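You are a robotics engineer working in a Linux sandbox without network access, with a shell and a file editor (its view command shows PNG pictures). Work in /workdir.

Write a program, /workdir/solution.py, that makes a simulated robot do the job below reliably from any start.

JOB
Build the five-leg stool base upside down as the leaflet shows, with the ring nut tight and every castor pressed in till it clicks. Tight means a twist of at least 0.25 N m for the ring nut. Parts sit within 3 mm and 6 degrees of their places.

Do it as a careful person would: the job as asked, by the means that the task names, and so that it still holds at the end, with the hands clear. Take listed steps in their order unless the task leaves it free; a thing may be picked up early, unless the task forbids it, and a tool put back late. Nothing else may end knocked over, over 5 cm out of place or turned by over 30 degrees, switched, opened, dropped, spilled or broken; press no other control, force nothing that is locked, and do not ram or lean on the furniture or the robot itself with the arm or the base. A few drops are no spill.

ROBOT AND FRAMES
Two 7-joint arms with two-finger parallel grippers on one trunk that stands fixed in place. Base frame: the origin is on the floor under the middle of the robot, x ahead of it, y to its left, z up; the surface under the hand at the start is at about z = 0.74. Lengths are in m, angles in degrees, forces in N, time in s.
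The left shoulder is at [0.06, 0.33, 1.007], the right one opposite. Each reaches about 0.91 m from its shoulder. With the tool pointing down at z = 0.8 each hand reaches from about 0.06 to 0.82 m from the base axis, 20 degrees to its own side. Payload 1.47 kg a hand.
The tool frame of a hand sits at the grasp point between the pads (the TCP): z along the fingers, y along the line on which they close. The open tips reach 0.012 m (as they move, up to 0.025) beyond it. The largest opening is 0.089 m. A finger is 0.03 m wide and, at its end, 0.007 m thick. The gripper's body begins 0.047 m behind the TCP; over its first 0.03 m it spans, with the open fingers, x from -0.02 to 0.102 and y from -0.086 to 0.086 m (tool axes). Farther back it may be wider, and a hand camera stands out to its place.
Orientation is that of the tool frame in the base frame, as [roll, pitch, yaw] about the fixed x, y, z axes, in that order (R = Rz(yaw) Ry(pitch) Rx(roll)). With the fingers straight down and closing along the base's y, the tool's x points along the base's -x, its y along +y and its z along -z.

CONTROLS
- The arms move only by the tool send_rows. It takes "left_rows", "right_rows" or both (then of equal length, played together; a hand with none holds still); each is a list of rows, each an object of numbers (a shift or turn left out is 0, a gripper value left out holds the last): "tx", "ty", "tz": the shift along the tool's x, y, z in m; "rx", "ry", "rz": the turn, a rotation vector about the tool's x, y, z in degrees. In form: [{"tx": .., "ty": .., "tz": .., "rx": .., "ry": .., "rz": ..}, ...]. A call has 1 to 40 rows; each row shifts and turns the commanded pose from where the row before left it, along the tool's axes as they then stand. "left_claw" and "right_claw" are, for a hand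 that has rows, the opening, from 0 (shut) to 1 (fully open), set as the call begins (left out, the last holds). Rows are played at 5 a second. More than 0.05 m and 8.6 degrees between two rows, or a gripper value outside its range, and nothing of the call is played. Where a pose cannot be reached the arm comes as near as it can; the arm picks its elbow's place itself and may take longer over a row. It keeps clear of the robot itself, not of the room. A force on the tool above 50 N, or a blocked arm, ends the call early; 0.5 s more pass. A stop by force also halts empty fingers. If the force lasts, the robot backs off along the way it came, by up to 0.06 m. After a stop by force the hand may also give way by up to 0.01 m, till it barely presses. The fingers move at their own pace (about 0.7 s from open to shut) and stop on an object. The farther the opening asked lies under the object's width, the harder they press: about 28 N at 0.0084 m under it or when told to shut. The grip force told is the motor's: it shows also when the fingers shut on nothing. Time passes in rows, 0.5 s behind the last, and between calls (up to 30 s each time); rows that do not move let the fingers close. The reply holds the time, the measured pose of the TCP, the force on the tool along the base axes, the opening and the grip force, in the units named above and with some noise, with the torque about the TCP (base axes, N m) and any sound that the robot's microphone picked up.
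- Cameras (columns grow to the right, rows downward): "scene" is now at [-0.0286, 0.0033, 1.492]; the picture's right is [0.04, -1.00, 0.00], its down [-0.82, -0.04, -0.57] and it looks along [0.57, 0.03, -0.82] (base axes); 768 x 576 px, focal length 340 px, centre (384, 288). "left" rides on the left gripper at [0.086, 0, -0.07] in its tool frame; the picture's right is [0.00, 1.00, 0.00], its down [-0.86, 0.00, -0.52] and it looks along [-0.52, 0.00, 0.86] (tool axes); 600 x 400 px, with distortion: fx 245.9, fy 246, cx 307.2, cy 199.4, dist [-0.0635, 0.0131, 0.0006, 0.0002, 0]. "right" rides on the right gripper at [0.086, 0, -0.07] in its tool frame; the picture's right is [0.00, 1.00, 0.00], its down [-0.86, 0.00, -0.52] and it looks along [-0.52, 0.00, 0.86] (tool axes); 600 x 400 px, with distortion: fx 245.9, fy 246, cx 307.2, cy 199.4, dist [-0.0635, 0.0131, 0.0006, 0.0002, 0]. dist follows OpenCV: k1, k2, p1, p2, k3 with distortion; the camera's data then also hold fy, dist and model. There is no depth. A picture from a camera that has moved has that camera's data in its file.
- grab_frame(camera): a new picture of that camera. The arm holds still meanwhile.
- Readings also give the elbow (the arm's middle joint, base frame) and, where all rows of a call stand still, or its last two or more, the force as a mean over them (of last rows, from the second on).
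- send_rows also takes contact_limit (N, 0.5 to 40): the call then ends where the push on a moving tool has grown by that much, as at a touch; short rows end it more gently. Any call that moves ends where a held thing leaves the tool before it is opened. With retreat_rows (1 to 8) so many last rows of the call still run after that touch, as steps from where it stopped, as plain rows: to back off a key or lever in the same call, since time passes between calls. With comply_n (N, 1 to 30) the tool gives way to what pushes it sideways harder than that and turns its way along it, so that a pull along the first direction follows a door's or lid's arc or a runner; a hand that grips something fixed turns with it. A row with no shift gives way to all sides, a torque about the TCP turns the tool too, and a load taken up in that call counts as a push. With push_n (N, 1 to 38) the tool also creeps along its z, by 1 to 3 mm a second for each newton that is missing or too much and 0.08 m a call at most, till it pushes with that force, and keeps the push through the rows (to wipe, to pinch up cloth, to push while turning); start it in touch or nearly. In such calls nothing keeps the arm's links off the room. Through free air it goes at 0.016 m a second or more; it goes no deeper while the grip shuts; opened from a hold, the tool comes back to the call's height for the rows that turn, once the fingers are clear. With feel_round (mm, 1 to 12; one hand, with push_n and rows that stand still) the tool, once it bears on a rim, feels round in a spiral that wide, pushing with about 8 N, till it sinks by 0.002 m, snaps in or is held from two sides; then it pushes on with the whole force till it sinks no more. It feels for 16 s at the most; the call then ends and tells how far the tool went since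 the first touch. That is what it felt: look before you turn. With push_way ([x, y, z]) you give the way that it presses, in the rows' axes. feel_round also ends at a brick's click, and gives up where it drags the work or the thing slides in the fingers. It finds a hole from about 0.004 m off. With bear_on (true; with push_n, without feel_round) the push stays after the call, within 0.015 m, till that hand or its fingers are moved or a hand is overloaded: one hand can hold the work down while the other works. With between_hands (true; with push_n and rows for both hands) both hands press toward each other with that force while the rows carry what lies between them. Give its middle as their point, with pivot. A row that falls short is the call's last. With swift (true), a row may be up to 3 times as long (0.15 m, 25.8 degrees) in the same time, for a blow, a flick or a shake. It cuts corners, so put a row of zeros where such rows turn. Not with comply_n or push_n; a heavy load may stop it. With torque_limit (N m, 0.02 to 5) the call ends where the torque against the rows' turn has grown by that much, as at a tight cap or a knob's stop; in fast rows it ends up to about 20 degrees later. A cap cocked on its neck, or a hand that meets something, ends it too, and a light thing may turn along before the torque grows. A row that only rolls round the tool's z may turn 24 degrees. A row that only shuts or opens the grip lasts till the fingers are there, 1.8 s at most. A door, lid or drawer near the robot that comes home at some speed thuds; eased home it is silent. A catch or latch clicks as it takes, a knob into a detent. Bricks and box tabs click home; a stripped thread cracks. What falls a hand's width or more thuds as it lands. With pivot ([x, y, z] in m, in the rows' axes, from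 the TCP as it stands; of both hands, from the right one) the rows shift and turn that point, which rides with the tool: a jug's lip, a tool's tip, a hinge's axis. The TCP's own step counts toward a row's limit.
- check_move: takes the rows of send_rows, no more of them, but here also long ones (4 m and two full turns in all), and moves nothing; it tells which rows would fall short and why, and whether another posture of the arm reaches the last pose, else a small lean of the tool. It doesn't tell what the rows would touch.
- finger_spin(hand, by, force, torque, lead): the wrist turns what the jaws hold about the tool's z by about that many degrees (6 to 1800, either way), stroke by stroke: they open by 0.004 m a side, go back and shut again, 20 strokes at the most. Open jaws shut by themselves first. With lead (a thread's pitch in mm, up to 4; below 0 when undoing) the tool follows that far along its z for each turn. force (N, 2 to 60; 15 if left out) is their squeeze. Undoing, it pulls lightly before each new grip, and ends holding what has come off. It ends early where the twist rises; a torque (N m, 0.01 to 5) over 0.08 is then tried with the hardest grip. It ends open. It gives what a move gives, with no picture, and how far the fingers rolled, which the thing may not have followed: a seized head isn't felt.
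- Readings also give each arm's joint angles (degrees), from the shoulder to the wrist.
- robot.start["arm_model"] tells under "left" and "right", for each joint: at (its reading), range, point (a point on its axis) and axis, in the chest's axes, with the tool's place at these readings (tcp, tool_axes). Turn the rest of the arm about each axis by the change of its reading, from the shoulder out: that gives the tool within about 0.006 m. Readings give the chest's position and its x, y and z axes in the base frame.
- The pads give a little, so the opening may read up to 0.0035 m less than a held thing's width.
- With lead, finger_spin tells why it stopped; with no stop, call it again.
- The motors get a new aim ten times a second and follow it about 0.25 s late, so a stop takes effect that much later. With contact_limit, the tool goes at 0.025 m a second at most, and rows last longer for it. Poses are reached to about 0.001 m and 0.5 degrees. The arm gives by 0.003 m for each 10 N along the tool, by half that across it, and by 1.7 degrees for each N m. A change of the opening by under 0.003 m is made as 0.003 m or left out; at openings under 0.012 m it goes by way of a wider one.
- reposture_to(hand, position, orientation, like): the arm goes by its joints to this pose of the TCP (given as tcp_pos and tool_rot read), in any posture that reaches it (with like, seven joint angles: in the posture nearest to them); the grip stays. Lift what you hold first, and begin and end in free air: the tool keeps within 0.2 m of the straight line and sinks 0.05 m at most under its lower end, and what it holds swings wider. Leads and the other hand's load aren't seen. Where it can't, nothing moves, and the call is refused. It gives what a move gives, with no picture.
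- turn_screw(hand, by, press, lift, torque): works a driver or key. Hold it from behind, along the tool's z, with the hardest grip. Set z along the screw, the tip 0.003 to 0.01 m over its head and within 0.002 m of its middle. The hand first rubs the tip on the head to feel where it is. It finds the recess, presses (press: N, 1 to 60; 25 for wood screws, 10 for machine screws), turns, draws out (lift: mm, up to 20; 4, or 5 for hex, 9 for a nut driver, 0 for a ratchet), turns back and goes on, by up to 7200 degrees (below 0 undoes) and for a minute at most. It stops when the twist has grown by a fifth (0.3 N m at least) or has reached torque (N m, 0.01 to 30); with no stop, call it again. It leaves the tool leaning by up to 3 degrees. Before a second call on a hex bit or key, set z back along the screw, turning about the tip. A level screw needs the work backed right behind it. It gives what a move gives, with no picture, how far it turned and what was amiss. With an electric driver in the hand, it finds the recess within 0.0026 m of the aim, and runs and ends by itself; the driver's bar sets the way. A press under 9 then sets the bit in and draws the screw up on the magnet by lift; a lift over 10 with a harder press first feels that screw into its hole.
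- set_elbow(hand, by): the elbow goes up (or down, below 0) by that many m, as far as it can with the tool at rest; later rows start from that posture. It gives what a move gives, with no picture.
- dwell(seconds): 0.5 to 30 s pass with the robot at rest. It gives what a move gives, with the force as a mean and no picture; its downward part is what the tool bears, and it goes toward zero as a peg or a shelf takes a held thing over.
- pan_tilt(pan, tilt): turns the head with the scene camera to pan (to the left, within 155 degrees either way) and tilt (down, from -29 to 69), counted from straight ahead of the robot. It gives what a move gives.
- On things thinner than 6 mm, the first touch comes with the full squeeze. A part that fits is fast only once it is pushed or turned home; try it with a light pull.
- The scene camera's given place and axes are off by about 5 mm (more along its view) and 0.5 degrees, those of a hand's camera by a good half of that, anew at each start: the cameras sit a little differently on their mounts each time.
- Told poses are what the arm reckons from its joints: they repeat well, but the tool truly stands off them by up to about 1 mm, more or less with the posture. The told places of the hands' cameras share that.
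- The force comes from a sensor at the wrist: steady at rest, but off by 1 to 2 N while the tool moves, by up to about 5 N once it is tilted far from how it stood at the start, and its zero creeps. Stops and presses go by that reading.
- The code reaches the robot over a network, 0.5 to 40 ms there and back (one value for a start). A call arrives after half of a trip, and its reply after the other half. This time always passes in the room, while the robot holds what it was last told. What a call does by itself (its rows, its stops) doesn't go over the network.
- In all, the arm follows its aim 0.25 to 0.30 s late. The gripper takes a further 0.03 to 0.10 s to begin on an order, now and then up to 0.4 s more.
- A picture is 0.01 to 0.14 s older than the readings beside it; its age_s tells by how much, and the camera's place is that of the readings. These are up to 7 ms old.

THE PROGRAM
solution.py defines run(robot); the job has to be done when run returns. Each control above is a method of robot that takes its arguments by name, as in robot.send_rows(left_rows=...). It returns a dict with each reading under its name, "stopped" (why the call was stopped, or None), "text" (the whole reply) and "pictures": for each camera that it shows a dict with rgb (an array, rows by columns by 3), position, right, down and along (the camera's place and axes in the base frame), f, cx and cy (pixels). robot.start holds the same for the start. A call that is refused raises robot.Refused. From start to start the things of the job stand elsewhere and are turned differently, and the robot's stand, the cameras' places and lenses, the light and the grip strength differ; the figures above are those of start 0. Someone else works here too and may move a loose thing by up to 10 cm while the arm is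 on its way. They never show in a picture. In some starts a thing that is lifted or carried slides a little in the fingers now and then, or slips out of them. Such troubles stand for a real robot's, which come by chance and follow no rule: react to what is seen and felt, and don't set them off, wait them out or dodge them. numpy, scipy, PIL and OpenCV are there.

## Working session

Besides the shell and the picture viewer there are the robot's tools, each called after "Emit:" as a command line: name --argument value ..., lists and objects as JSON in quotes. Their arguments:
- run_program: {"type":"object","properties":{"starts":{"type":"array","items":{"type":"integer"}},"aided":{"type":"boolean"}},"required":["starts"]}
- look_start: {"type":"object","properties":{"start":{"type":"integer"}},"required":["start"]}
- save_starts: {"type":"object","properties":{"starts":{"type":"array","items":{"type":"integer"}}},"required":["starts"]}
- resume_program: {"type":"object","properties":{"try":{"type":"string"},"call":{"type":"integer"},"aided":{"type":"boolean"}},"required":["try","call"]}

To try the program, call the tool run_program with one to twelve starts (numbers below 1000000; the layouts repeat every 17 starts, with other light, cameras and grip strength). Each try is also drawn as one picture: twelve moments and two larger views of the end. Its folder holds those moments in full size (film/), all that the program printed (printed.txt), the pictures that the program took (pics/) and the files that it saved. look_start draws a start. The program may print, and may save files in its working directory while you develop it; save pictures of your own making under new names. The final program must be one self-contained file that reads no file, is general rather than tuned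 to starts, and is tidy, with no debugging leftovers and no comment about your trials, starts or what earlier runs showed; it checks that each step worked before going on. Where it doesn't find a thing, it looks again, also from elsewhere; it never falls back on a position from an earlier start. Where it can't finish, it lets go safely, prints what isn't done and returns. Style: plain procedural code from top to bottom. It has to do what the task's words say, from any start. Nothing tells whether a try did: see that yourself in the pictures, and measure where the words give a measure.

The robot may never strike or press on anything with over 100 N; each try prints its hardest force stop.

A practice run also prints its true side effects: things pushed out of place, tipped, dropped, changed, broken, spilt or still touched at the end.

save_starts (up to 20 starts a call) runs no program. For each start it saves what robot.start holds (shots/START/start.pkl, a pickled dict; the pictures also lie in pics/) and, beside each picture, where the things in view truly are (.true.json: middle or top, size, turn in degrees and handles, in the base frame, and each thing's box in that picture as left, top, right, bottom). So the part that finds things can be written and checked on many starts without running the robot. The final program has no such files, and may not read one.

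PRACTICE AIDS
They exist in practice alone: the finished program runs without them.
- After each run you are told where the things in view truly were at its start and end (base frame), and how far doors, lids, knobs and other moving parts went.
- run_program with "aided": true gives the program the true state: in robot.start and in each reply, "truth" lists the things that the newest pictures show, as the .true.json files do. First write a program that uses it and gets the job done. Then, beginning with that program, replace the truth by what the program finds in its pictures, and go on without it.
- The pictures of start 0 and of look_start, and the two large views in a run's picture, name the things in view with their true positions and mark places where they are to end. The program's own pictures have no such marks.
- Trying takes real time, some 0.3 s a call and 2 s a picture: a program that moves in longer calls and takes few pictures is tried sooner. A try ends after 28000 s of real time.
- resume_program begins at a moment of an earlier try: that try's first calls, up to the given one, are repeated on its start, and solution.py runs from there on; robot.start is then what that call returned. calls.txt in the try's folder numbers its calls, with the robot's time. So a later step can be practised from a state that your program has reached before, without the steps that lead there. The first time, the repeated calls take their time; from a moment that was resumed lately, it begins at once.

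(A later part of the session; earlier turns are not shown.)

```bash
cd /workdir; ls; wc -l src/*.py
```

```text
__pycache__
armov.py
cal.pkl
dev_common.py
diag.py
dims.json
dv.py
ed.py
exp1.py
exp2.py
exp3.py
exp4.py
exp_common.py
kin0.py
lg.sh
mock.py
mont.py
off.py
ortho0.py
pics
runs
shapes_dev.py
shots
solution.py
src
src_old
start0
t1.py
t10.py
t11.py
t12.py
t13.py
t2.py
t3.py
t4.py
t5.py
t6.py
t7.py
t8.py
t9.py
t_ortho.py
t_room.py
t_shape.py
v
    83 src/a_geometry.py
   177 src/b_arm.py
   114 src/c_shapes.py
   110 src/d_models.py
   225 src/e_sight.py
   328 src/f_finding.py
   218 src/g_motion.py
   236 src/h_grasps.py
   257 src/i_handling.py
   397 src/j_job.py
  2145 total
```

```bash
cd /workdir; cat src/a_*.py src/b_*.py src/c_*.py
```

```text
import heapq

import cv2
import numpy as np
from scipy import ndimage, optimize
from scipy.spatial.transform import Rotation

HANDS = ("left", "right")
X, Y, Z = np.eye(3)

# What the program knows: the robot's last readings and what it has seen of the room.
ROBOT = {"link": None, "now": None, "arm": {}, "mount": {}, "rest": {}, "held": {}, "heard": ""}
ROOM = {"table": 0.74, "front": None, "wall": None, "leaflet": None, "parts": []}


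class Failed(Exception):
    """A step did not work."""


def require(condition, trouble):
    if not condition:
        raise Failed(trouble)


# ---------------------------------------------------------------- poses

def pose(rotation=None, place=(0, 0, 0)):
    result = np.eye(4)
    if rotation is not None:
        result[:3, :3] = rotation
    result[:3, 3] = place
    return result


def shift(x=0.0, y=0.0, z=0.0):
    return pose(None, (x, y, z))


def turn(axis, degrees):
    return pose(Rotation.from_rotvec(np.radians(degrees) * np.asarray(axis, float)).as_matrix())


def nudge(six):
    """The pose for a shift and a rotation vector (m, rad), or a stack of poses for a stack of them."""
    six = np.asarray(six, float)
    result = np.tile(np.eye(4), (*six.shape[:-1], 1, 1))
    result[..., :3, :3], result[..., :3, 3] = Rotation.from_rotvec(six[..., 3:]).as_matrix(), six[..., :3]
    return result


def inverse(frame):
    return np.linalg.inv(frame)


def apply(frame, points):
    """Points carried by one pose or by a stack of poses."""
    return points @ np.swapaxes(frame[..., :3, :3], -1, -2) + frame[..., None, :3, 3]


def unit(vectors):
    return vectors / np.maximum(np.linalg.norm(vectors, axis=-1, keepdims=True), 1e-12)


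def length(vectors):
    return np.linalg.norm(vectors, axis=-1)


def angle_between(a, b):
    return np.degrees(np.arccos(np.clip(np.sum(unit(a) * unit(b), -1), -1, 1)))


def turn_between(a, b):
    """Degrees between the orientations of two poses."""
    return np.degrees(Rotation.from_matrix(a[:3, :3].T @ b[:3, :3]).magnitude())


def heading_of(vector):
    return np.degrees(np.arctan2(vector[1], vector[0]))


def downward(place, heading, pitch=0.0, roll=0.0):
    """A tool pose: fingers down, camera toward heading, then pitched and rolled."""
    return shift(*place) @ turn(Z, heading) @ turn(X, 180) @ turn(Y, pitch) @ turn(X, roll)
# ---------------------------------------------------------------- the arms

FULL_OPENING = 0.0889


def command(name, **arguments):
    """Call the robot and keep its readings and what it heard."""
    reply = getattr(ROBOT["link"], name)(**arguments)
    ROBOT["heard"] += "".join(line for line in reply["text"].splitlines() if line.startswith("heard"))
    if "left_tcp_pos" in reply:
        ROBOT["now"] = reply
    return reply


def reading(hand, name):
    return np.array(ROBOT["now"][hand + "_" + name], float)


def tool(hand):
    rotation = Rotation.from_euler("xyz", reading(hand, "tool_rot"), degrees=True)
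    return pose(rotation.as_matrix(), reading(hand, "tcp_pos"))


def joints(hand):
    return np.radians(reading(hand, "joint angles"))


def opening(hand):
    return float(reading(hand, "gripper_width"))


def other(hand):
    return HANDS[hand == "left"]


def shoulder(hand):
    return ROBOT["arm"][hand]["point"][0]


def learn_arms(start):
    chest = pose(np.array(start["chest axes"]).T, start["chest position"])
    for hand in HANDS:
        model = start["arm_model"][hand]
        axes = Rotation.from_matrix(np.array(model["tool_axes"]).T).as_matrix()
        ROBOT["arm"][hand] = {
            "at": np.radians(model["at"]),
            "range": np.radians(model["range"]),
            "point": apply(chest, np.array(model["point"])),
            "axis": unit(np.array(model["axis"]) @ chest[:3, :3].T),
            "tool": chest @ pose(axes, model["tcp"]),
            "side": 1 if hand == "right" else -1,
        }


def forward(hand, postures):
    """Tool poses, joint points and joint axes for a stack of postures."""
    arm = ROBOT["arm"][hand]
    chain = np.tile(np.eye(4), (len(postures), 1, 1))
    points, axes = [], []
    for j, (point, axis) in enumerate(zip(arm["point"], arm["axis"])):
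        points.append(chain[:, :3, :3] @ point + chain[:, :3, 3])
        axes.append(chain[:, :3, :3] @ axis)
        angle = (postures[:, j] - arm["at"][j])[:, None, None]
        cross = np.cross(np.eye(3), axis)
        step = np.tile(np.eye(4), (len(postures), 1, 1))
        step[:, :3, :3] += np.sin(angle) * cross + (1 - np.cos(angle)) * (cross @ cross)
        step[:, :3, 3] = point - step[:, :3, :3] @ point
        chain = chain @ step
    return chain @ arm["tool"], np.stack(points, 1), np.stack(axes, 1)


def settle_joints(hand, targets, postures):
    """Bring postures to the target tool poses with the third joint kept as it is; tells which got there."""
    postures, live = postures.copy(), np.arange(len(postures))
    for _ in range(16):
        tools, points, axes = forward(hand, postures[live])
        miss = Rotation.from_matrix(targets[live, :3, :3] @ tools[:, :3, :3].transpose(0, 2, 1))
        error = np.hstack([targets[live, :3, 3] - tools[:, :3, 3], 0.3 * miss.as_rotvec()])
        rates = np.concatenate([np.cross(axes, tools[:, None, :3, 3] - points), 0.3 * axes], 2)
        rates[:, 2] = 0
        normal = rates.transpose(0, 2, 1) @ rates + 1e-4 * np.eye(6)
        step = (rates @ np.linalg.solve(normal, error[..., None]))[..., 0]
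        postures[live] += step / np.maximum(1, np.abs(step).max(1, keepdims=True) / 0.5)
        postures[:, 3] = np.clip(postures[:, 3], 0.4, np.pi)
        live = live[length(error) > 1e-3]
        if len(live) == 0:
            break
    postures[:, ::2] = (postures[:, ::2] + np.pi) % (2 * np.pi) - np.pi
    return postures, ~np.isin(np.arange(len(postures)), live)


def arm_balls(hand, postures):
    """Balls that cover the arm from the shoulder to the hand: centres and radii."""
    tools, points, axes = forward(hand, postures)
    axes = axes * ROBOT["arm"][hand]["side"]
    root, elbow, wrist = points[:, 0], points[:, 3], points[:, 4]
    tcp, out, along = tools[:, :3, 3], tools[:, :3, 0], tools[:, :3, 2]
    balls = [
        (root + 0.075 * axes[:, 1], 0.06),
        (root + 0.06 * axes[:, 1] + 0.1 * axes[:, 2], 0.06),
        (root + 0.19 * axes[:, 2], 0.055),
        (elbow, 0.06),
        (elbow - 0.075 * axes[:, 3], 0.055),
        (wrist - 0.25 * axes[:, 4] - 0.05 * axes[:, 3], 0.055),
        (wrist - 0.17 * axes[:, 4], 0.05),
        (wrist - 0.08 * axes[:, 4] - 0.015 * axes[:, 5], 0.055),
        (wrist - 0.02 * axes[:, 5], 0.055),
        (wrist + 0.02 * axes[:, 5], 0.05),
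        (tcp - 0.255 * along, 0.05),
        (tcp - 0.19 * along, 0.048),
        (tcp - 0.125 * along, 0.052),
        (tcp - 0.07 * along + 0.08 * out, 0.03),
    ]
    return np.stack([ball[0] for ball in balls], 1), np.array([ball[1] for ball in balls])


def room_gap(points):
    """Distance of points from the table, the walls and the leaflet."""
    x, y, z = np.moveaxis(points, -1, 0)
    behind, aside, _ = np.moveaxis(apply(inverse(ROOM["leaflet"]), points), -1, 0)
    leaflet = np.maximum.reduce([-behind, np.abs(aside) - 0.215, z - ROOM["table"] - 0.28])
    return np.minimum.reduce([z - ROOM["table"], y - ROOM["wall"], ROOM["front"] + 0.72 - x, leaflet])


def arm_gap(hand, postures, beside=None):
    """Least distance of the arm from the room and, given its posture, from the other arm."""
    centres, radii = arm_balls(hand, postures)
    gap = (room_gap(centres) - radii).min(1)
    if beside is not None:
        others, sizes = arm_balls(other(hand), beside[None])
        between = length(centres[:, :, None] - others) - radii[:, None] - sizes
        gap = np.minimum(gap, between.min((1, 2)) - 0.01)
    return gap


def strain(hand, postures, beside=None):
    """How awkward postures are: near a joint's end, stretched, folded or close to the room."""
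    low, high = ROBOT["arm"][hand]["range"].T
    spare = np.degrees(np.minimum(postures - low, high - postures)).min(1)
    angles = np.degrees(postures)
    gap = arm_gap(hand, postures, beside)
    cost = (np.maximum(0, 35 - spare) / 20) ** 2
    cost += (np.maximum(0, 55 - angles[:, 3]) / 20) ** 2
    cost += (np.maximum(0, 25 - np.abs(angles[:, 5])) / 25) ** 2
    cost += (np.maximum(0, 0.06 - gap) / 0.03) ** 2
    cost += (angles[:, 2] / 70) ** 2 + (angles[:, 4] / 150) ** 2
    return np.where((spare > 9) & (gap > 0.015) & (angles[:, 3] > 33), cost, np.inf)


def postures_for(hand, targets, beside=None, near=None, then=None):
    """The easiest posture for each target tool pose, and its strain (inf: out of reach).

    With then, each posture must also lead on smoothly to that tool pose.
    """
    side = ROBOT["arm"][hand]["side"]
    wrists = targets[:, :3, 3] - 0.247 * targets[:, :3, 2] - shoulder(hand)
    best, least = np.zeros((len(targets), 7)), np.full(len(targets), np.inf)
    for seeds in ([(0, 0)], [(0, 85), (0, -85), (35, 0), (-35, 0), (70, 0), (-70, 0)]):
        which = np.repeat(np.flatnonzero((least > 0.6) & (length(wrists) < 0.76)), len(seeds))
        if len(which) == 0:
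            break
        postures = np.resize(np.radians([[0, 10, swing, 90, roll, 70, 0] for swing, roll in seeds]), (len(which), 7))
        postures[:, 0] = side * np.arctan2(wrists[which, 1], wrists[which, 0]) - 0.7 * postures[:, 2]
        rest = forward(hand, postures)[0][:, :3, :3].transpose(0, 2, 1) @ targets[which, :3, :3]
        postures[:, 6] = side * np.arctan2(rest[:, 1, 0] - rest[:, 0, 1], rest[:, 0, 0] + rest[:, 1, 1])
        postures, reached = settle_joints(hand, targets[which], postures)
        cost = np.where(reached, strain(hand, postures, beside), np.inf)
        if then is not None:
            onward, reached = settle_joints(hand, then[which], postures)
            reached &= np.abs(onward - postures).max(1) < 0.8
            cost = np.where(reached, np.maximum(cost, strain(hand, onward, beside)), np.inf)
        if near is not None:
            cost += np.abs(postures - near).max(1) / 5
        for k in np.argsort(cost)[::-1]:
            if cost[k] < least[which[k]]:
                best[which[k]], least[which[k]] = postures[k], cost[k]
    return best, least
# ---------------------------------------------------------------- solid models (sizes in mm)

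def drum(paint, radius, low, high, bore=0.0, top=None, arc=(0, 360), at=np.eye(4)):
    """A round piece about z, tapering to the radius top; a piece without paint is a cut."""
    top = radius if top is None else top

    def holds(p):
        rho = np.hypot(p[..., 0], p[..., 1])
        outer = radius + (top - radius) * (p[..., 2] - low) / (high - low)
        inside = (p[..., 2] > low) & (p[..., 2] < high) & (rho < outer) & (rho >= bore)
        if arc[1] - arc[0] < 360:
            inside &= (np.degrees(np.arctan2(p[..., 1], p[..., 0])) - arc[0]) % 360 < arc[1] - arc[0]
        return inside

    def rim(r, z, degrees):
        angle = np.radians(degrees)
        return np.stack([r * np.cos(angle), r * np.sin(angle), z + 0 * angle], -1)

    curves = []
    for r, z in ((radius, low), (top, high), (bore, low), (bore, high)):
        if r > 0:
            count = int((arc[1] - arc[0]) / 360 * (16 + 2.2 * r)) + 1
            degrees = arc[0] + (arc[1] - arc[0]) * (np.arange(count) + 0.5) / count
            curves.append((rim(r, z, degrees), rim(1, 0, degrees + 90)))
    if arc[1] - arc[0] < 360:
        curves += [line(rim(r, low, end), rim(r, high, end)) for r in (radius, bore) for end in arc]
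    return {"paint": paint, "at": at, "holds": holds, "curves": curves, "side": (radius, top, low, high)}


def brick(paint, start, end, half, low, high, half_end=None, high_end=None, at=np.eye(4)):
    """A block along x that may narrow and slope toward its end."""
    half_end = half if half_end is None else half_end
    high_end = high if high_end is None else high_end

    def holds(p):
        share = (p[..., 0] - start) / (end - start)
        return ((share > 0) & (share < 1) & (np.abs(p[..., 1]) < half + (half_end - half) * share)
                & (p[..., 2] > low) & (p[..., 2] < high + (high_end - high) * share))

    faces = [np.array([[x, -y, low], [x, y, low], [x, y, z], [x, -y, z]], float)
             for x, y, z in ((start, half, high), (end, half_end, high_end))]
    curves = [line(faces[0][k], faces[1][k]) for k in range(4)]
    curves += [line(face[k], face[k - 1]) for face in faces for k in range(4)]
    return {"paint": paint, "at": at, "holds": holds, "curves": curves, "side": None}


def line(a, b):
    count = int(np.sqrt(length(b - a)) * 1.3 + 0.37) + 1
    share = (np.arange(count)[:, None] + 0.7) / (count + 0.4)
    return a + (b - a) * share, np.tile(unit(b - a), (count, 1))


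def paint_at(pieces, points):
    """For each point the index of the piece that it lies in, or -1."""
    result = np.full(points.shape[:-1], -1, np.int8)
    for index, piece in enumerate(pieces):
        local = (points - piece["at"][:3, 3].astype(points.dtype)) @ piece["at"][:3, :3].astype(points.dtype)
        result[piece["holds"](local)] = index if piece["paint"] else -1
    return result


def build(pieces, cell=1):
    """A model in metres: its sharp edges, round sides, distance field and surface points."""
    points = np.vstack([apply(p["at"], curve[0]) for p in pieces for curve in p["curves"]])
    tangents = np.vstack([curve[1] @ p["at"][:3, :3].T for p in pieces for curve in p["curves"]])
    across = unit(np.cross(tangents, [0.21, 0.37, 0.9]))
    angle = np.radians(np.arange(0, 360, 15))[:, None, None]
    around = np.cos(angle) * across + np.sin(angle) * np.cross(tangents, across)
    free = paint_at(pieces, points + 0.25 * around) < 0
    sharp = (free.mean(0) > 0.57) & (free.mean(0) < 0.92)
    outward = unit((around * free[..., None]).sum(0))

    corner = np.floor(points.min(0)) - 3.5 * cell
    cells = np.indices(np.ceil((points.max(0) - corner) / cell + 4).astype(int), np.float32)
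    index = paint_at(pieces, np.moveaxis(cells, 0, -1) * cell + corner.astype(np.float32))
    solid = index >= 0
    field = np.where(solid, 0.5 - ndimage.distance_transform_edt(solid),
                     ndimage.distance_transform_edt(~solid) - 0.5).astype(np.float32)
    skin = np.random.default_rng(0).permutation(np.argwhere(field == -0.5))
    skin = skin[np.sort(np.unique(skin // 4, axis=0, return_index=True)[1])]
    smooth = ndimage.gaussian_filter(field, 1.2)
    normals = unit(np.stack([np.gradient(smooth, axis=k)[tuple(skin.T)] for k in range(3)], 1))
    return {
        "edges": points[sharp] / 1000, "tangents": tangents[sharp], "outward": outward[sharp],
        "sides": [(p["at"], *p["side"]) for p in pieces if p["side"] and p["paint"]],
        "cell": cell / 1000, "corner": corner / 1000, "field": field * (cell / 1000),
        "middle": (np.argwhere(solid).mean(0) * cell + corner) / 1000,
        "skin": ((skin + 0.5 * normals) * cell + corner) / 1000, "normals": normals,
        "paints": np.array([piece["paint"] or "" for piece in pieces])[index[tuple(skin.T)]],
    }


def distance_to(model, points):
    """Signed distance of points (in the model's frame) from its surface."""
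    cells = (points - model["corner"]) / model["cell"]
    inner = np.clip(cells, 0, np.array(model["field"].shape) - 1)
    near = model["field"][tuple(np.moveaxis(np.rint(inner).astype(int), -1, 0))]
    return near + length(cells - inner) * model["cell"]


def outline(model, eye):
    """All edges of a model and the horizons of its round sides as seen from eye."""
    points, tangents, outward = [model["edges"]], [model["tangents"]], [model["outward"]]
    for at, radius, top, low, high in model["sides"]:
        local = (eye * 1000 - at[:3, 3]) @ at[:3, :3]
        level = radius + (top - radius) * (local[2] - low) / (high - low)
        swing = np.arccos(np.clip(level / max(np.hypot(local[0], local[1]), 1e-6), -1, 1))
        for angle in np.arctan2(local[1], local[0]) + np.array([swing, -swing]):
            ray = np.array([np.cos(angle), np.sin(angle), 0])
            along, direction = line(radius * ray + low * Z, top * ray + high * Z)
            points.append(apply(at, along) / 1000)
            tangents.append(direction @ at[:3, :3].T)
            outward.append(np.tile(at[:3, :3] @ ray, (len(along), 1)))
    return np.vstack(points), np.vstack(tangents), np.vstack(outward)
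```

```bash
cd /workdir; cat src/d_*.py src/e_*.py
```

```text
def hub_pieces():
    pieces = [drum("metal", 62, 0, 46), drum("metal", 19.4, 46, 73.8, 13.85),
              drum("metal", 19.4, 73.8, 75.7, 13.85, top=17.2)]
    for k in range(5):
        at = turn(Z, 72 * k)
        pieces += [brick(None, 34.15, 46.4, 13.15, 7.8, 46, at=at), brick(None, 45, 63, 7.27, 7.8, 46, at=at),
                   brick(None, 60, 61.57, 7.27, 7.8, 46, at=at)]
    return pieces


def leg_pieces():
    return [brick("black", 0, 10.6, 12.43, 9, 45.8), brick("black", 9.6, 29.8, 6.5, 7.8, 45.8),
            brick("black", 28.8, 194, 17.9, 0, 45.3, 12.95, 25.3),
            drum("black", 14.95, 0, 39.8, at=shift(202.4)), drum(None, 8.33, 8, 39.8, at=shift(202.4))]


def castor_pieces():
    axle = shift(19.2, 0, 59) @ turn(X, 90)
    pieces = [drum("steel", 3.5, 0, 2.6, top=5.48), drum("steel", 5.48, 2.6, 27.6),
              drum("black", 10.6, 26.45, 52), drum(None, 26, -23.45, 23.45, at=axle),
              drum("black", 28.65, -23.45, 23.45, 26, arc=(170.2, 311.5), at=axle),
              drum("black", 20, -6, 6, at=axle)]
    for at in (axle, axle @ turn(X, 180)):
        pieces += [drum("tyre", 23.9, 4.85, 14, top=25, at=at), drum("tyre", 25, 14, 23.1, top=23.9, at=at),
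                   drum("black", 18.9, 22.1, 23.9, at=at)]
    return pieces


def tray_pieces():
    pieces = [brick("wood", -210.4, 210.4, 130.3, 0, 12), brick("wood", -196.4, 168.8, 14.2, 11, 40, at=shift(0, -88)),
              drum("wood", 15.6, 11, 18.3, at=shift(-80, 69))]
    for k in range(5):
        pieces += [drum(None, 5.7, 12, 40, at=shift(84 * k - 182, -88)),
                   drum("wood", 4.2, 11, 22.6, at=shift(84 * k - 168, -17.6))]
    return pieces


MODELS = {
    "hub": build(hub_pieces()),
    "leg": build(leg_pieces()),
    "plate": build([drum("brass", 57.5, 0, 4.1, 19.85), drum("brass", 26, 3, 16, 19.85)]),
    "nut": build([drum("orange", 27.7, 0, 18, 19.6)]),
    "insert": build([drum("white", 7.9, 0, 26.4, 5.8), drum("white", 11.6, 25.4, 31.1, 5.8)]),
    "castor": build(castor_pieces()),
    "tray": build(tray_pieces(), 2),
    "board": build([brick("wood", -210, 210, 125, 0, 12)], 2),
    "leaflet": build([brick("white", 0, 4, 210, 0, 320)], 2),
}

BOARDS = ("tray", "board")
WHEEL = shift(0.0192, 0, 0.059)


# ---------------------------------------------------------------- the things on the table

def parts_of(*kinds, state=None):
    return [part for part in ROOM["parts"] if part["kind"] in kinds and state in (None, part["state"])]


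def without(things, *parts):
    return [thing for thing in things if not any(thing is part for part in parts)]


def things_but(*parts):
    """Everything on the table, without these parts and what the hands hold."""
    return without(ROOM["parts"], *parts, *ROBOT["held"].values())


def middle_of(part):
    return apply(part["pose"], MODELS[part["kind"]]["middle"][None])[0]


def gap_to(things, points, most=0.04):
    """Distance of points from these things, up to most."""
    gap = np.full(points.shape[:-1], most)
    low = points[..., 2] < ROOM["table"] + 0.14 + most
    spots, nearest = points[low], gap[low]
    for thing in things:
        model = MODELS[thing["kind"]]
        body = apply(thing["pose"], model["skin"][::5])
        near = ((spots > body.min(0) - most - 0.005) & (spots < body.max(0) + most + 0.005)).all(1)
        nearest[near] = np.minimum(nearest[near], distance_to(model, apply(inverse(thing["pose"]), spots[near])))
    gap[low] = nearest
    return gap


def floor_under(points):
    """The height of the table or the board under each point."""
    flat = points * [1, 1, 0] + (ROOM["table"] + 0.006) * Z
    return ROOM["table"] + 0.012 * (gap_to(parts_of(*BOARDS), flat, 0.002) < 0)


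def grounded(kind, frames):
    """Poses lowered or raised till the thing touches the table or a board."""
    skin = apply(frames, MODELS[kind]["skin"][:600])
    result = frames.copy()
    result[..., 2, 3] += np.max(floor_under(skin) - skin[..., 2], -1)
    return result


def riders_of(part):
    """The parts that are fitted to this one."""
    return [thing for thing in ROOM["parts"] if thing["state"] == "built" and thing["base"] is part]


def move(part, frame):
    """Note a part's new pose, and that of everything fitted to it."""
    for rider in riders_of(part):
        move(rider, frame @ inverse(part["pose"]) @ rider["pose"])
    part["pose"] = frame
# ---------------------------------------------------------------- pictures

PIXEL_SHIFT = np.array([-0.5, 0.55])
CLOSE_UP = (12, 6, 3, 2.5)


def tip_reach(width):
    """How far the fingertips stand beyond the TCP at this opening."""
    return np.sqrt(0.055 ** 2 - (0.0355 - (FULL_OPENING - width) / 2) ** 2) - 0.030


def hand_boxes(width):
    """Boxes (middles and half sizes, tool frame) that cover the fingers, the body and the camera."""
    half, tip = width / 2, tip_reach(width)
    spans = []
    for side in (1, -1):
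        for x, inner, outer, back, front in ((0.015, half, half + 0.007, tip - 0.022, tip),
                                             (0.015, half, half + 0.012, tip - 0.047, tip - 0.022),
                                             (0.016, half, half + 0.04, tip - 0.075, tip - 0.047),
                                             (0.018, 0.02, 0.055 + half / 2, -0.1, tip - 0.075)):
            spans.append([(-x, x), sorted((side * inner, side * outer)), (back, front)])
    spans.append([(-0.022, 0.022), (-0.03, 0.03), (-0.09, -0.047)])
    spans.append([(-0.04, 0.04), (-0.05, 0.05), (-0.17, -0.077)])
    spans.append([(0.062, 0.104), (-0.02, 0.02), (-0.11, -0.047)])
    spans = np.array(spans)
    return spans.mean(2), (spans[..., 1] - spans[..., 0]) / 2


def camera_of(view):
    """The camera's true pose: the told one, put right by what was learnt of its mount."""
    return view["told"] @ ROBOT["mount"][view["camera"]]


def make_view(camera, picture):
    axes = np.array([picture["right"], picture["down"], picture["along"]]).T
    told = pose(Rotation.from_matrix(axes).as_matrix(), picture["position"])
    smooth = cv2.GaussianBlur(picture["rgb"].astype(np.float32), (0, 0), 0.7)
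    slopes = [np.rint(cv2.Sobel(smooth, cv2.CV_32F, dx, 1 - dx, scale=2)).astype(np.int16) for dx in (1, 0)]
    return {
        "camera": camera, "told": told, "rgb": picture["rgb"], "slopes": slopes,
        "grain": float(np.median(np.abs(slopes[0]))) / 16 + 0.25,
        "focus": np.array([picture["f"], picture.get("fy", picture["f"])]),
        "centre": np.array([picture["cx"], picture["cy"]]) + PIXEL_SHIFT,
        "lens": picture.get("dist", np.zeros(5)),
        "hands": {hand: (tool(hand), opening(hand), joints(hand)) for hand in HANDS},
        "load": [{"kind": part["kind"], "pose": tool(hand) @ part["in_hand"]}
                 for hand, part in ROBOT["held"].items() if hand == camera],
    }


def pixels(view, points):
    """Where points, given in the camera's frame, show in its picture."""
    depth = np.maximum(points[..., 2], 1e-3)
    x, y = np.clip(points[..., 0] / depth, -2, 2), np.clip(points[..., 1] / depth, -2, 2)
    k1, k2, p1, p2, k3 = view["lens"]
    r2 = x * x + y * y
    gain = 1 + r2 * (k1 + r2 * (k2 + r2 * k3))
    bent = np.stack([x * gain + 2 * p1 * x * y + p2 * (r2 + 2 * x * x),
                     y * gain + p1 * (r2 + 2 * y * y) + 2 * p2 * x * y], -1)
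    return bent * view["focus"] + view["centre"]


def in_picture(view, spots, margin=3):
    rows, columns = view["rgb"].shape[:2]
    return ((spots > margin) & (spots < np.array([columns, rows]) - 1 - margin)).all(-1)


def sample(image, spots):
    """The image's values at a two-dimensional array of pixel places."""
    return cv2.remap(image, spots.astype(np.float32), None, cv2.INTER_LINEAR, borderMode=cv2.BORDER_REPLICATE)


def behind_hands(view, points, margin=0.0015):
    """Which points (base frame) are hidden from the camera by a hand or an arm."""
    eye = camera_of(view)[:3, 3]
    hidden = np.zeros(len(points), bool)
    for hand, (frame, width, posture) in view["hands"].items():
        middles, halves = hand_boxes(width)
        if hand == view["camera"]:
            middles, halves = middles[:-1], halves[:-1]
        else:
            centres, radii = arm_balls(hand, posture[None])
            rays = points - eye
            share = np.clip((centres[0] - eye) @ rays.T / (rays * rays).sum(1), 0, 1)
            hidden |= (length(eye + share[..., None] * rays - centres[0][:, None]) < radii[:, None] + 0.01).any(0)
        start = apply(inverse(frame), eye[None])
        rays = apply(inverse(frame), points) - start + 1e-9
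        ends = [(middles[:, None] + side * (halves[:, None] + margin) - start) / rays for side in (1, -1)]
        enter, leave = np.minimum(*ends).max(2), np.maximum(*ends).min(2)
        hidden |= ((enter < leave) & (enter < 1) & (leave > 0)).any(0)
    return hidden


RAY_STEPS = np.concatenate([np.arange(0.001, 0.012, 0.0012), np.geomspace(0.013, 0.16, 26)])[:, None, None]


def behind_parts(eye, points, parts):
    """Which points (base frame) are hidden from eye by these parts."""
    hidden = np.zeros(len(points), bool)
    if len(points):
        trail = points + RAY_STEPS * unit(eye - points)
        low, high = trail.min((0, 1)), trail.max((0, 1))
        for part in parts:
            model = MODELS[part["kind"]]
            skin = apply(part["pose"], model["skin"][:80])
            if (skin.max(0) > low - 0.01).all() and (skin.min(0) < high + 0.01).all():
                hidden |= (distance_to(model, apply(inverse(part["pose"]), trail)) < 0).any(0)
    return hidden


def seen_edges(view, kind, seen_at, others):
    """The visible edge points (part's frame) of a part that stands at seen_at in the camera's frame."""
    camera = camera_of(view)
    model, frame = MODELS[kind], camera @ seen_at
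    points, tangents, outward = outline(model, inverse(seen_at)[:3, 3])
    local = apply(seen_at, points)
    keep = in_picture(view, pixels(view, local)) & (local[:, 2] > 0.03)
    keep &= np.abs(np.sum(unit(local) * (tangents @ seen_at[:3, :3].T), 1)) < 0.94
    keep &= distance_to(model, points) < 1.2 * model["cell"]
    lifted = apply(frame, points + 0.9 * model["cell"] * outward)
    keep[keep] = ~behind_hands(view, apply(frame, points[keep]))
    keep[keep] = ~behind_parts(camera[:3, 3], lifted[keep], [{"kind": kind, "pose": frame}, *view["load"], *others])
    return points[keep], tangents[keep]


def find_edges(view, spots, normals, reach):
    """Along each normal: where the picture has edges (pixels from the spot) and how clear they are."""
    step = 0.5 if reach < 6 else 1.0
    offsets = np.arange(-reach - step, reach + 1.5 * step, step)
    sideways = normals[:, ::-1] * [1, -1]
    trail = spots[:, None] + offsets[:, None] * normals[:, None]
    dx, dy = (sum(sample(slope, trail + aside * sideways[:, None]) for aside in (-1.3, 0, 1.3)) / 48
              for slope in view["slopes"])
    across = length(dx * normals[:, None, None, 0] + dy * normals[:, None, None, 1]) / np.sqrt(3)
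    along = length(dx * sideways[:, None, None, 0] + dy * sideways[:, None, None, 1]) / np.sqrt(3)
    before, here, after = across[:, :-2], across[:, 1:-1], across[:, 2:]
    peak = (here > before) & (here >= after)
    places = offsets[1:-1] + step * 0.5 * (after - before) / np.maximum(2 * here - before - after, 1e-6) * peak
    clear = np.maximum(0, here - 1.2 * along[:, 1:-1] - 1.3 * view["grain"])
    return places, peak * clear / (clear + 2.5)


def align(sightings, place, spread, reaches):
    """Fit models' edges to pictures.

    A sighting is (view, kind, parts that may hide it); place(values) gives, for each sighting, the
    part's pose in the camera's frame; spread is how far each value is expected to be from zero.
    Returns the values and, for each sighting, how many edge points are borne out and how many should show.
    """
    values = np.zeros(len(spread))
    for reach in reaches:
        poses = place(values)
        trials = np.array([place(values + 1e-5 * change) for change in np.eye(len(values))])
        rates, places, clear, owners = [], [], [], []
        for k, (view, kind, others) in enumerate(sightings):
            points, tangents = seen_edges(view, kind, poses[k], others)
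            if len(points) == 0:
                continue
            spots = pixels(view, apply(poses[k], points))
            normals = unit(pixels(view, apply(poses[k], points + 1e-4 * tangents)) - spots)[:, ::-1] * [1, -1]
            rates.append(((pixels(view, apply(trials[:, k], points)) - spots) * normals).sum(2).T / 1e-5)
            found = find_edges(view, spots, normals, reach)
            places.append(found[0])
            clear.append(found[1])
            owners += [k] * len(points)
        if not rates:
            return values, np.zeros(len(sightings)), np.zeros(len(sightings))
        rates, places, clear = np.vstack(rates) * spread, np.vstack(places), np.vstack(clear)
        change = np.zeros(len(values))
        for blur in np.geomspace(reach / 2, max(0.6, reach / 8), 10):
            pull = clear * np.exp(-0.5 * ((places - (rates @ change)[:, None]) / blur) ** 2)
            total = pull.sum(1)
            weight = total / (total + 0.2)
            goal = (pull * places).sum(1) / (total + 1e-9)
            weighted = rates.T * weight / 2.0
            change = np.linalg.solve(weighted @ rates + np.eye(len(values)), weighted @ goal - values / spread)
        values = values + change * spread
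    return values, np.bincount(owners, weight, len(sightings)), np.bincount(owners, None, len(sightings))


def in_si(spread):
    """Shifts in mm and turns in degrees, as metres and radians."""
    return np.array(spread) * ([0.001] * 3 + [np.pi / 180] * 3)


def refit(part, views, spread, reaches=(8, 4, 2.5), others=(), axes=None, riders=()):
    """A part's pose fitted to pictures, with the share of its edge points that they bear out.

    The spread is in mm and degrees, along axes or else the base's. Riders are parts that move along,
    each with the play that it has in its own frame; they are fitted too.
    """
    group, middle = [part] + [rider for rider, _ in riders], pose(axes, middle_of(part))
    cameras = np.array([inverse(camera_of(view)) for view in views]).reshape(-1, 1, 4, 4)
    members = inverse(middle) @ np.array([member["pose"] for member in group])

    def poses_at(values):
        plays = nudge(np.vstack([np.zeros(6), values[6:].reshape(-1, 6)]))
        return middle @ nudge(values[:6]) @ members @ plays

    sightings = [(view, member["kind"], without([*group, *others], member)) for view in views for member in group]
    spreads = in_si([spread] + [play for _, play in riders]).ravel()
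    values, *counts = align(sightings, lambda values: (cameras @ poses_at(values)).reshape(-1, 4, 4), spreads, reaches)
    borne, due = np.reshape(counts, (2, -1, len(group))).sum(1)
    fits = [{"kind": member["kind"], "pose": frame, "share": good / max(count, 50)}
            for member, frame, good, count in zip(group, poses_at(values), borne, due)]
    return {**fits[0], "riders": fits[1:]}


def calibrate(views, hub):
    """Learn how a camera sits on its mount from its pictures of the hub; False where they don't agree."""
    camera, points = views[0]["camera"], MODELS["hub"]["skin"][:60]
    fits = [refit(hub, [view], (5, 5, 5, 1, 1, 3), CLOSE_UP) for view in views]
    seen = [pixels(view, apply(inverse(camera_of(view)) @ fit["pose"], points)) for view, fit in zip(views, fits)]
    spread = in_si([(3, 3, 3, 0.35, 0.35, 0.35), (3, 3, 0.3, 0.02, 0.02, 2)]).ravel()

    def misses(values):
        mount, slide = nudge(values.reshape(2, 6))
        spots = [pixels(view, apply(inverse(view["told"] @ mount) @ hub["pose"] @ slide, points)) for view in views]
        return np.append(np.subtract(spots, seen) / 2, values / spread)

    result = optimize.least_squares(misses, np.zeros(12), x_scale=spread)
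    if min(fit["share"] for fit in fits) < 0.3 or result.fun[:-12].std() > 0.5:
        return False
    ROBOT["mount"][camera] = nudge(result.x[:6])
    return True
```

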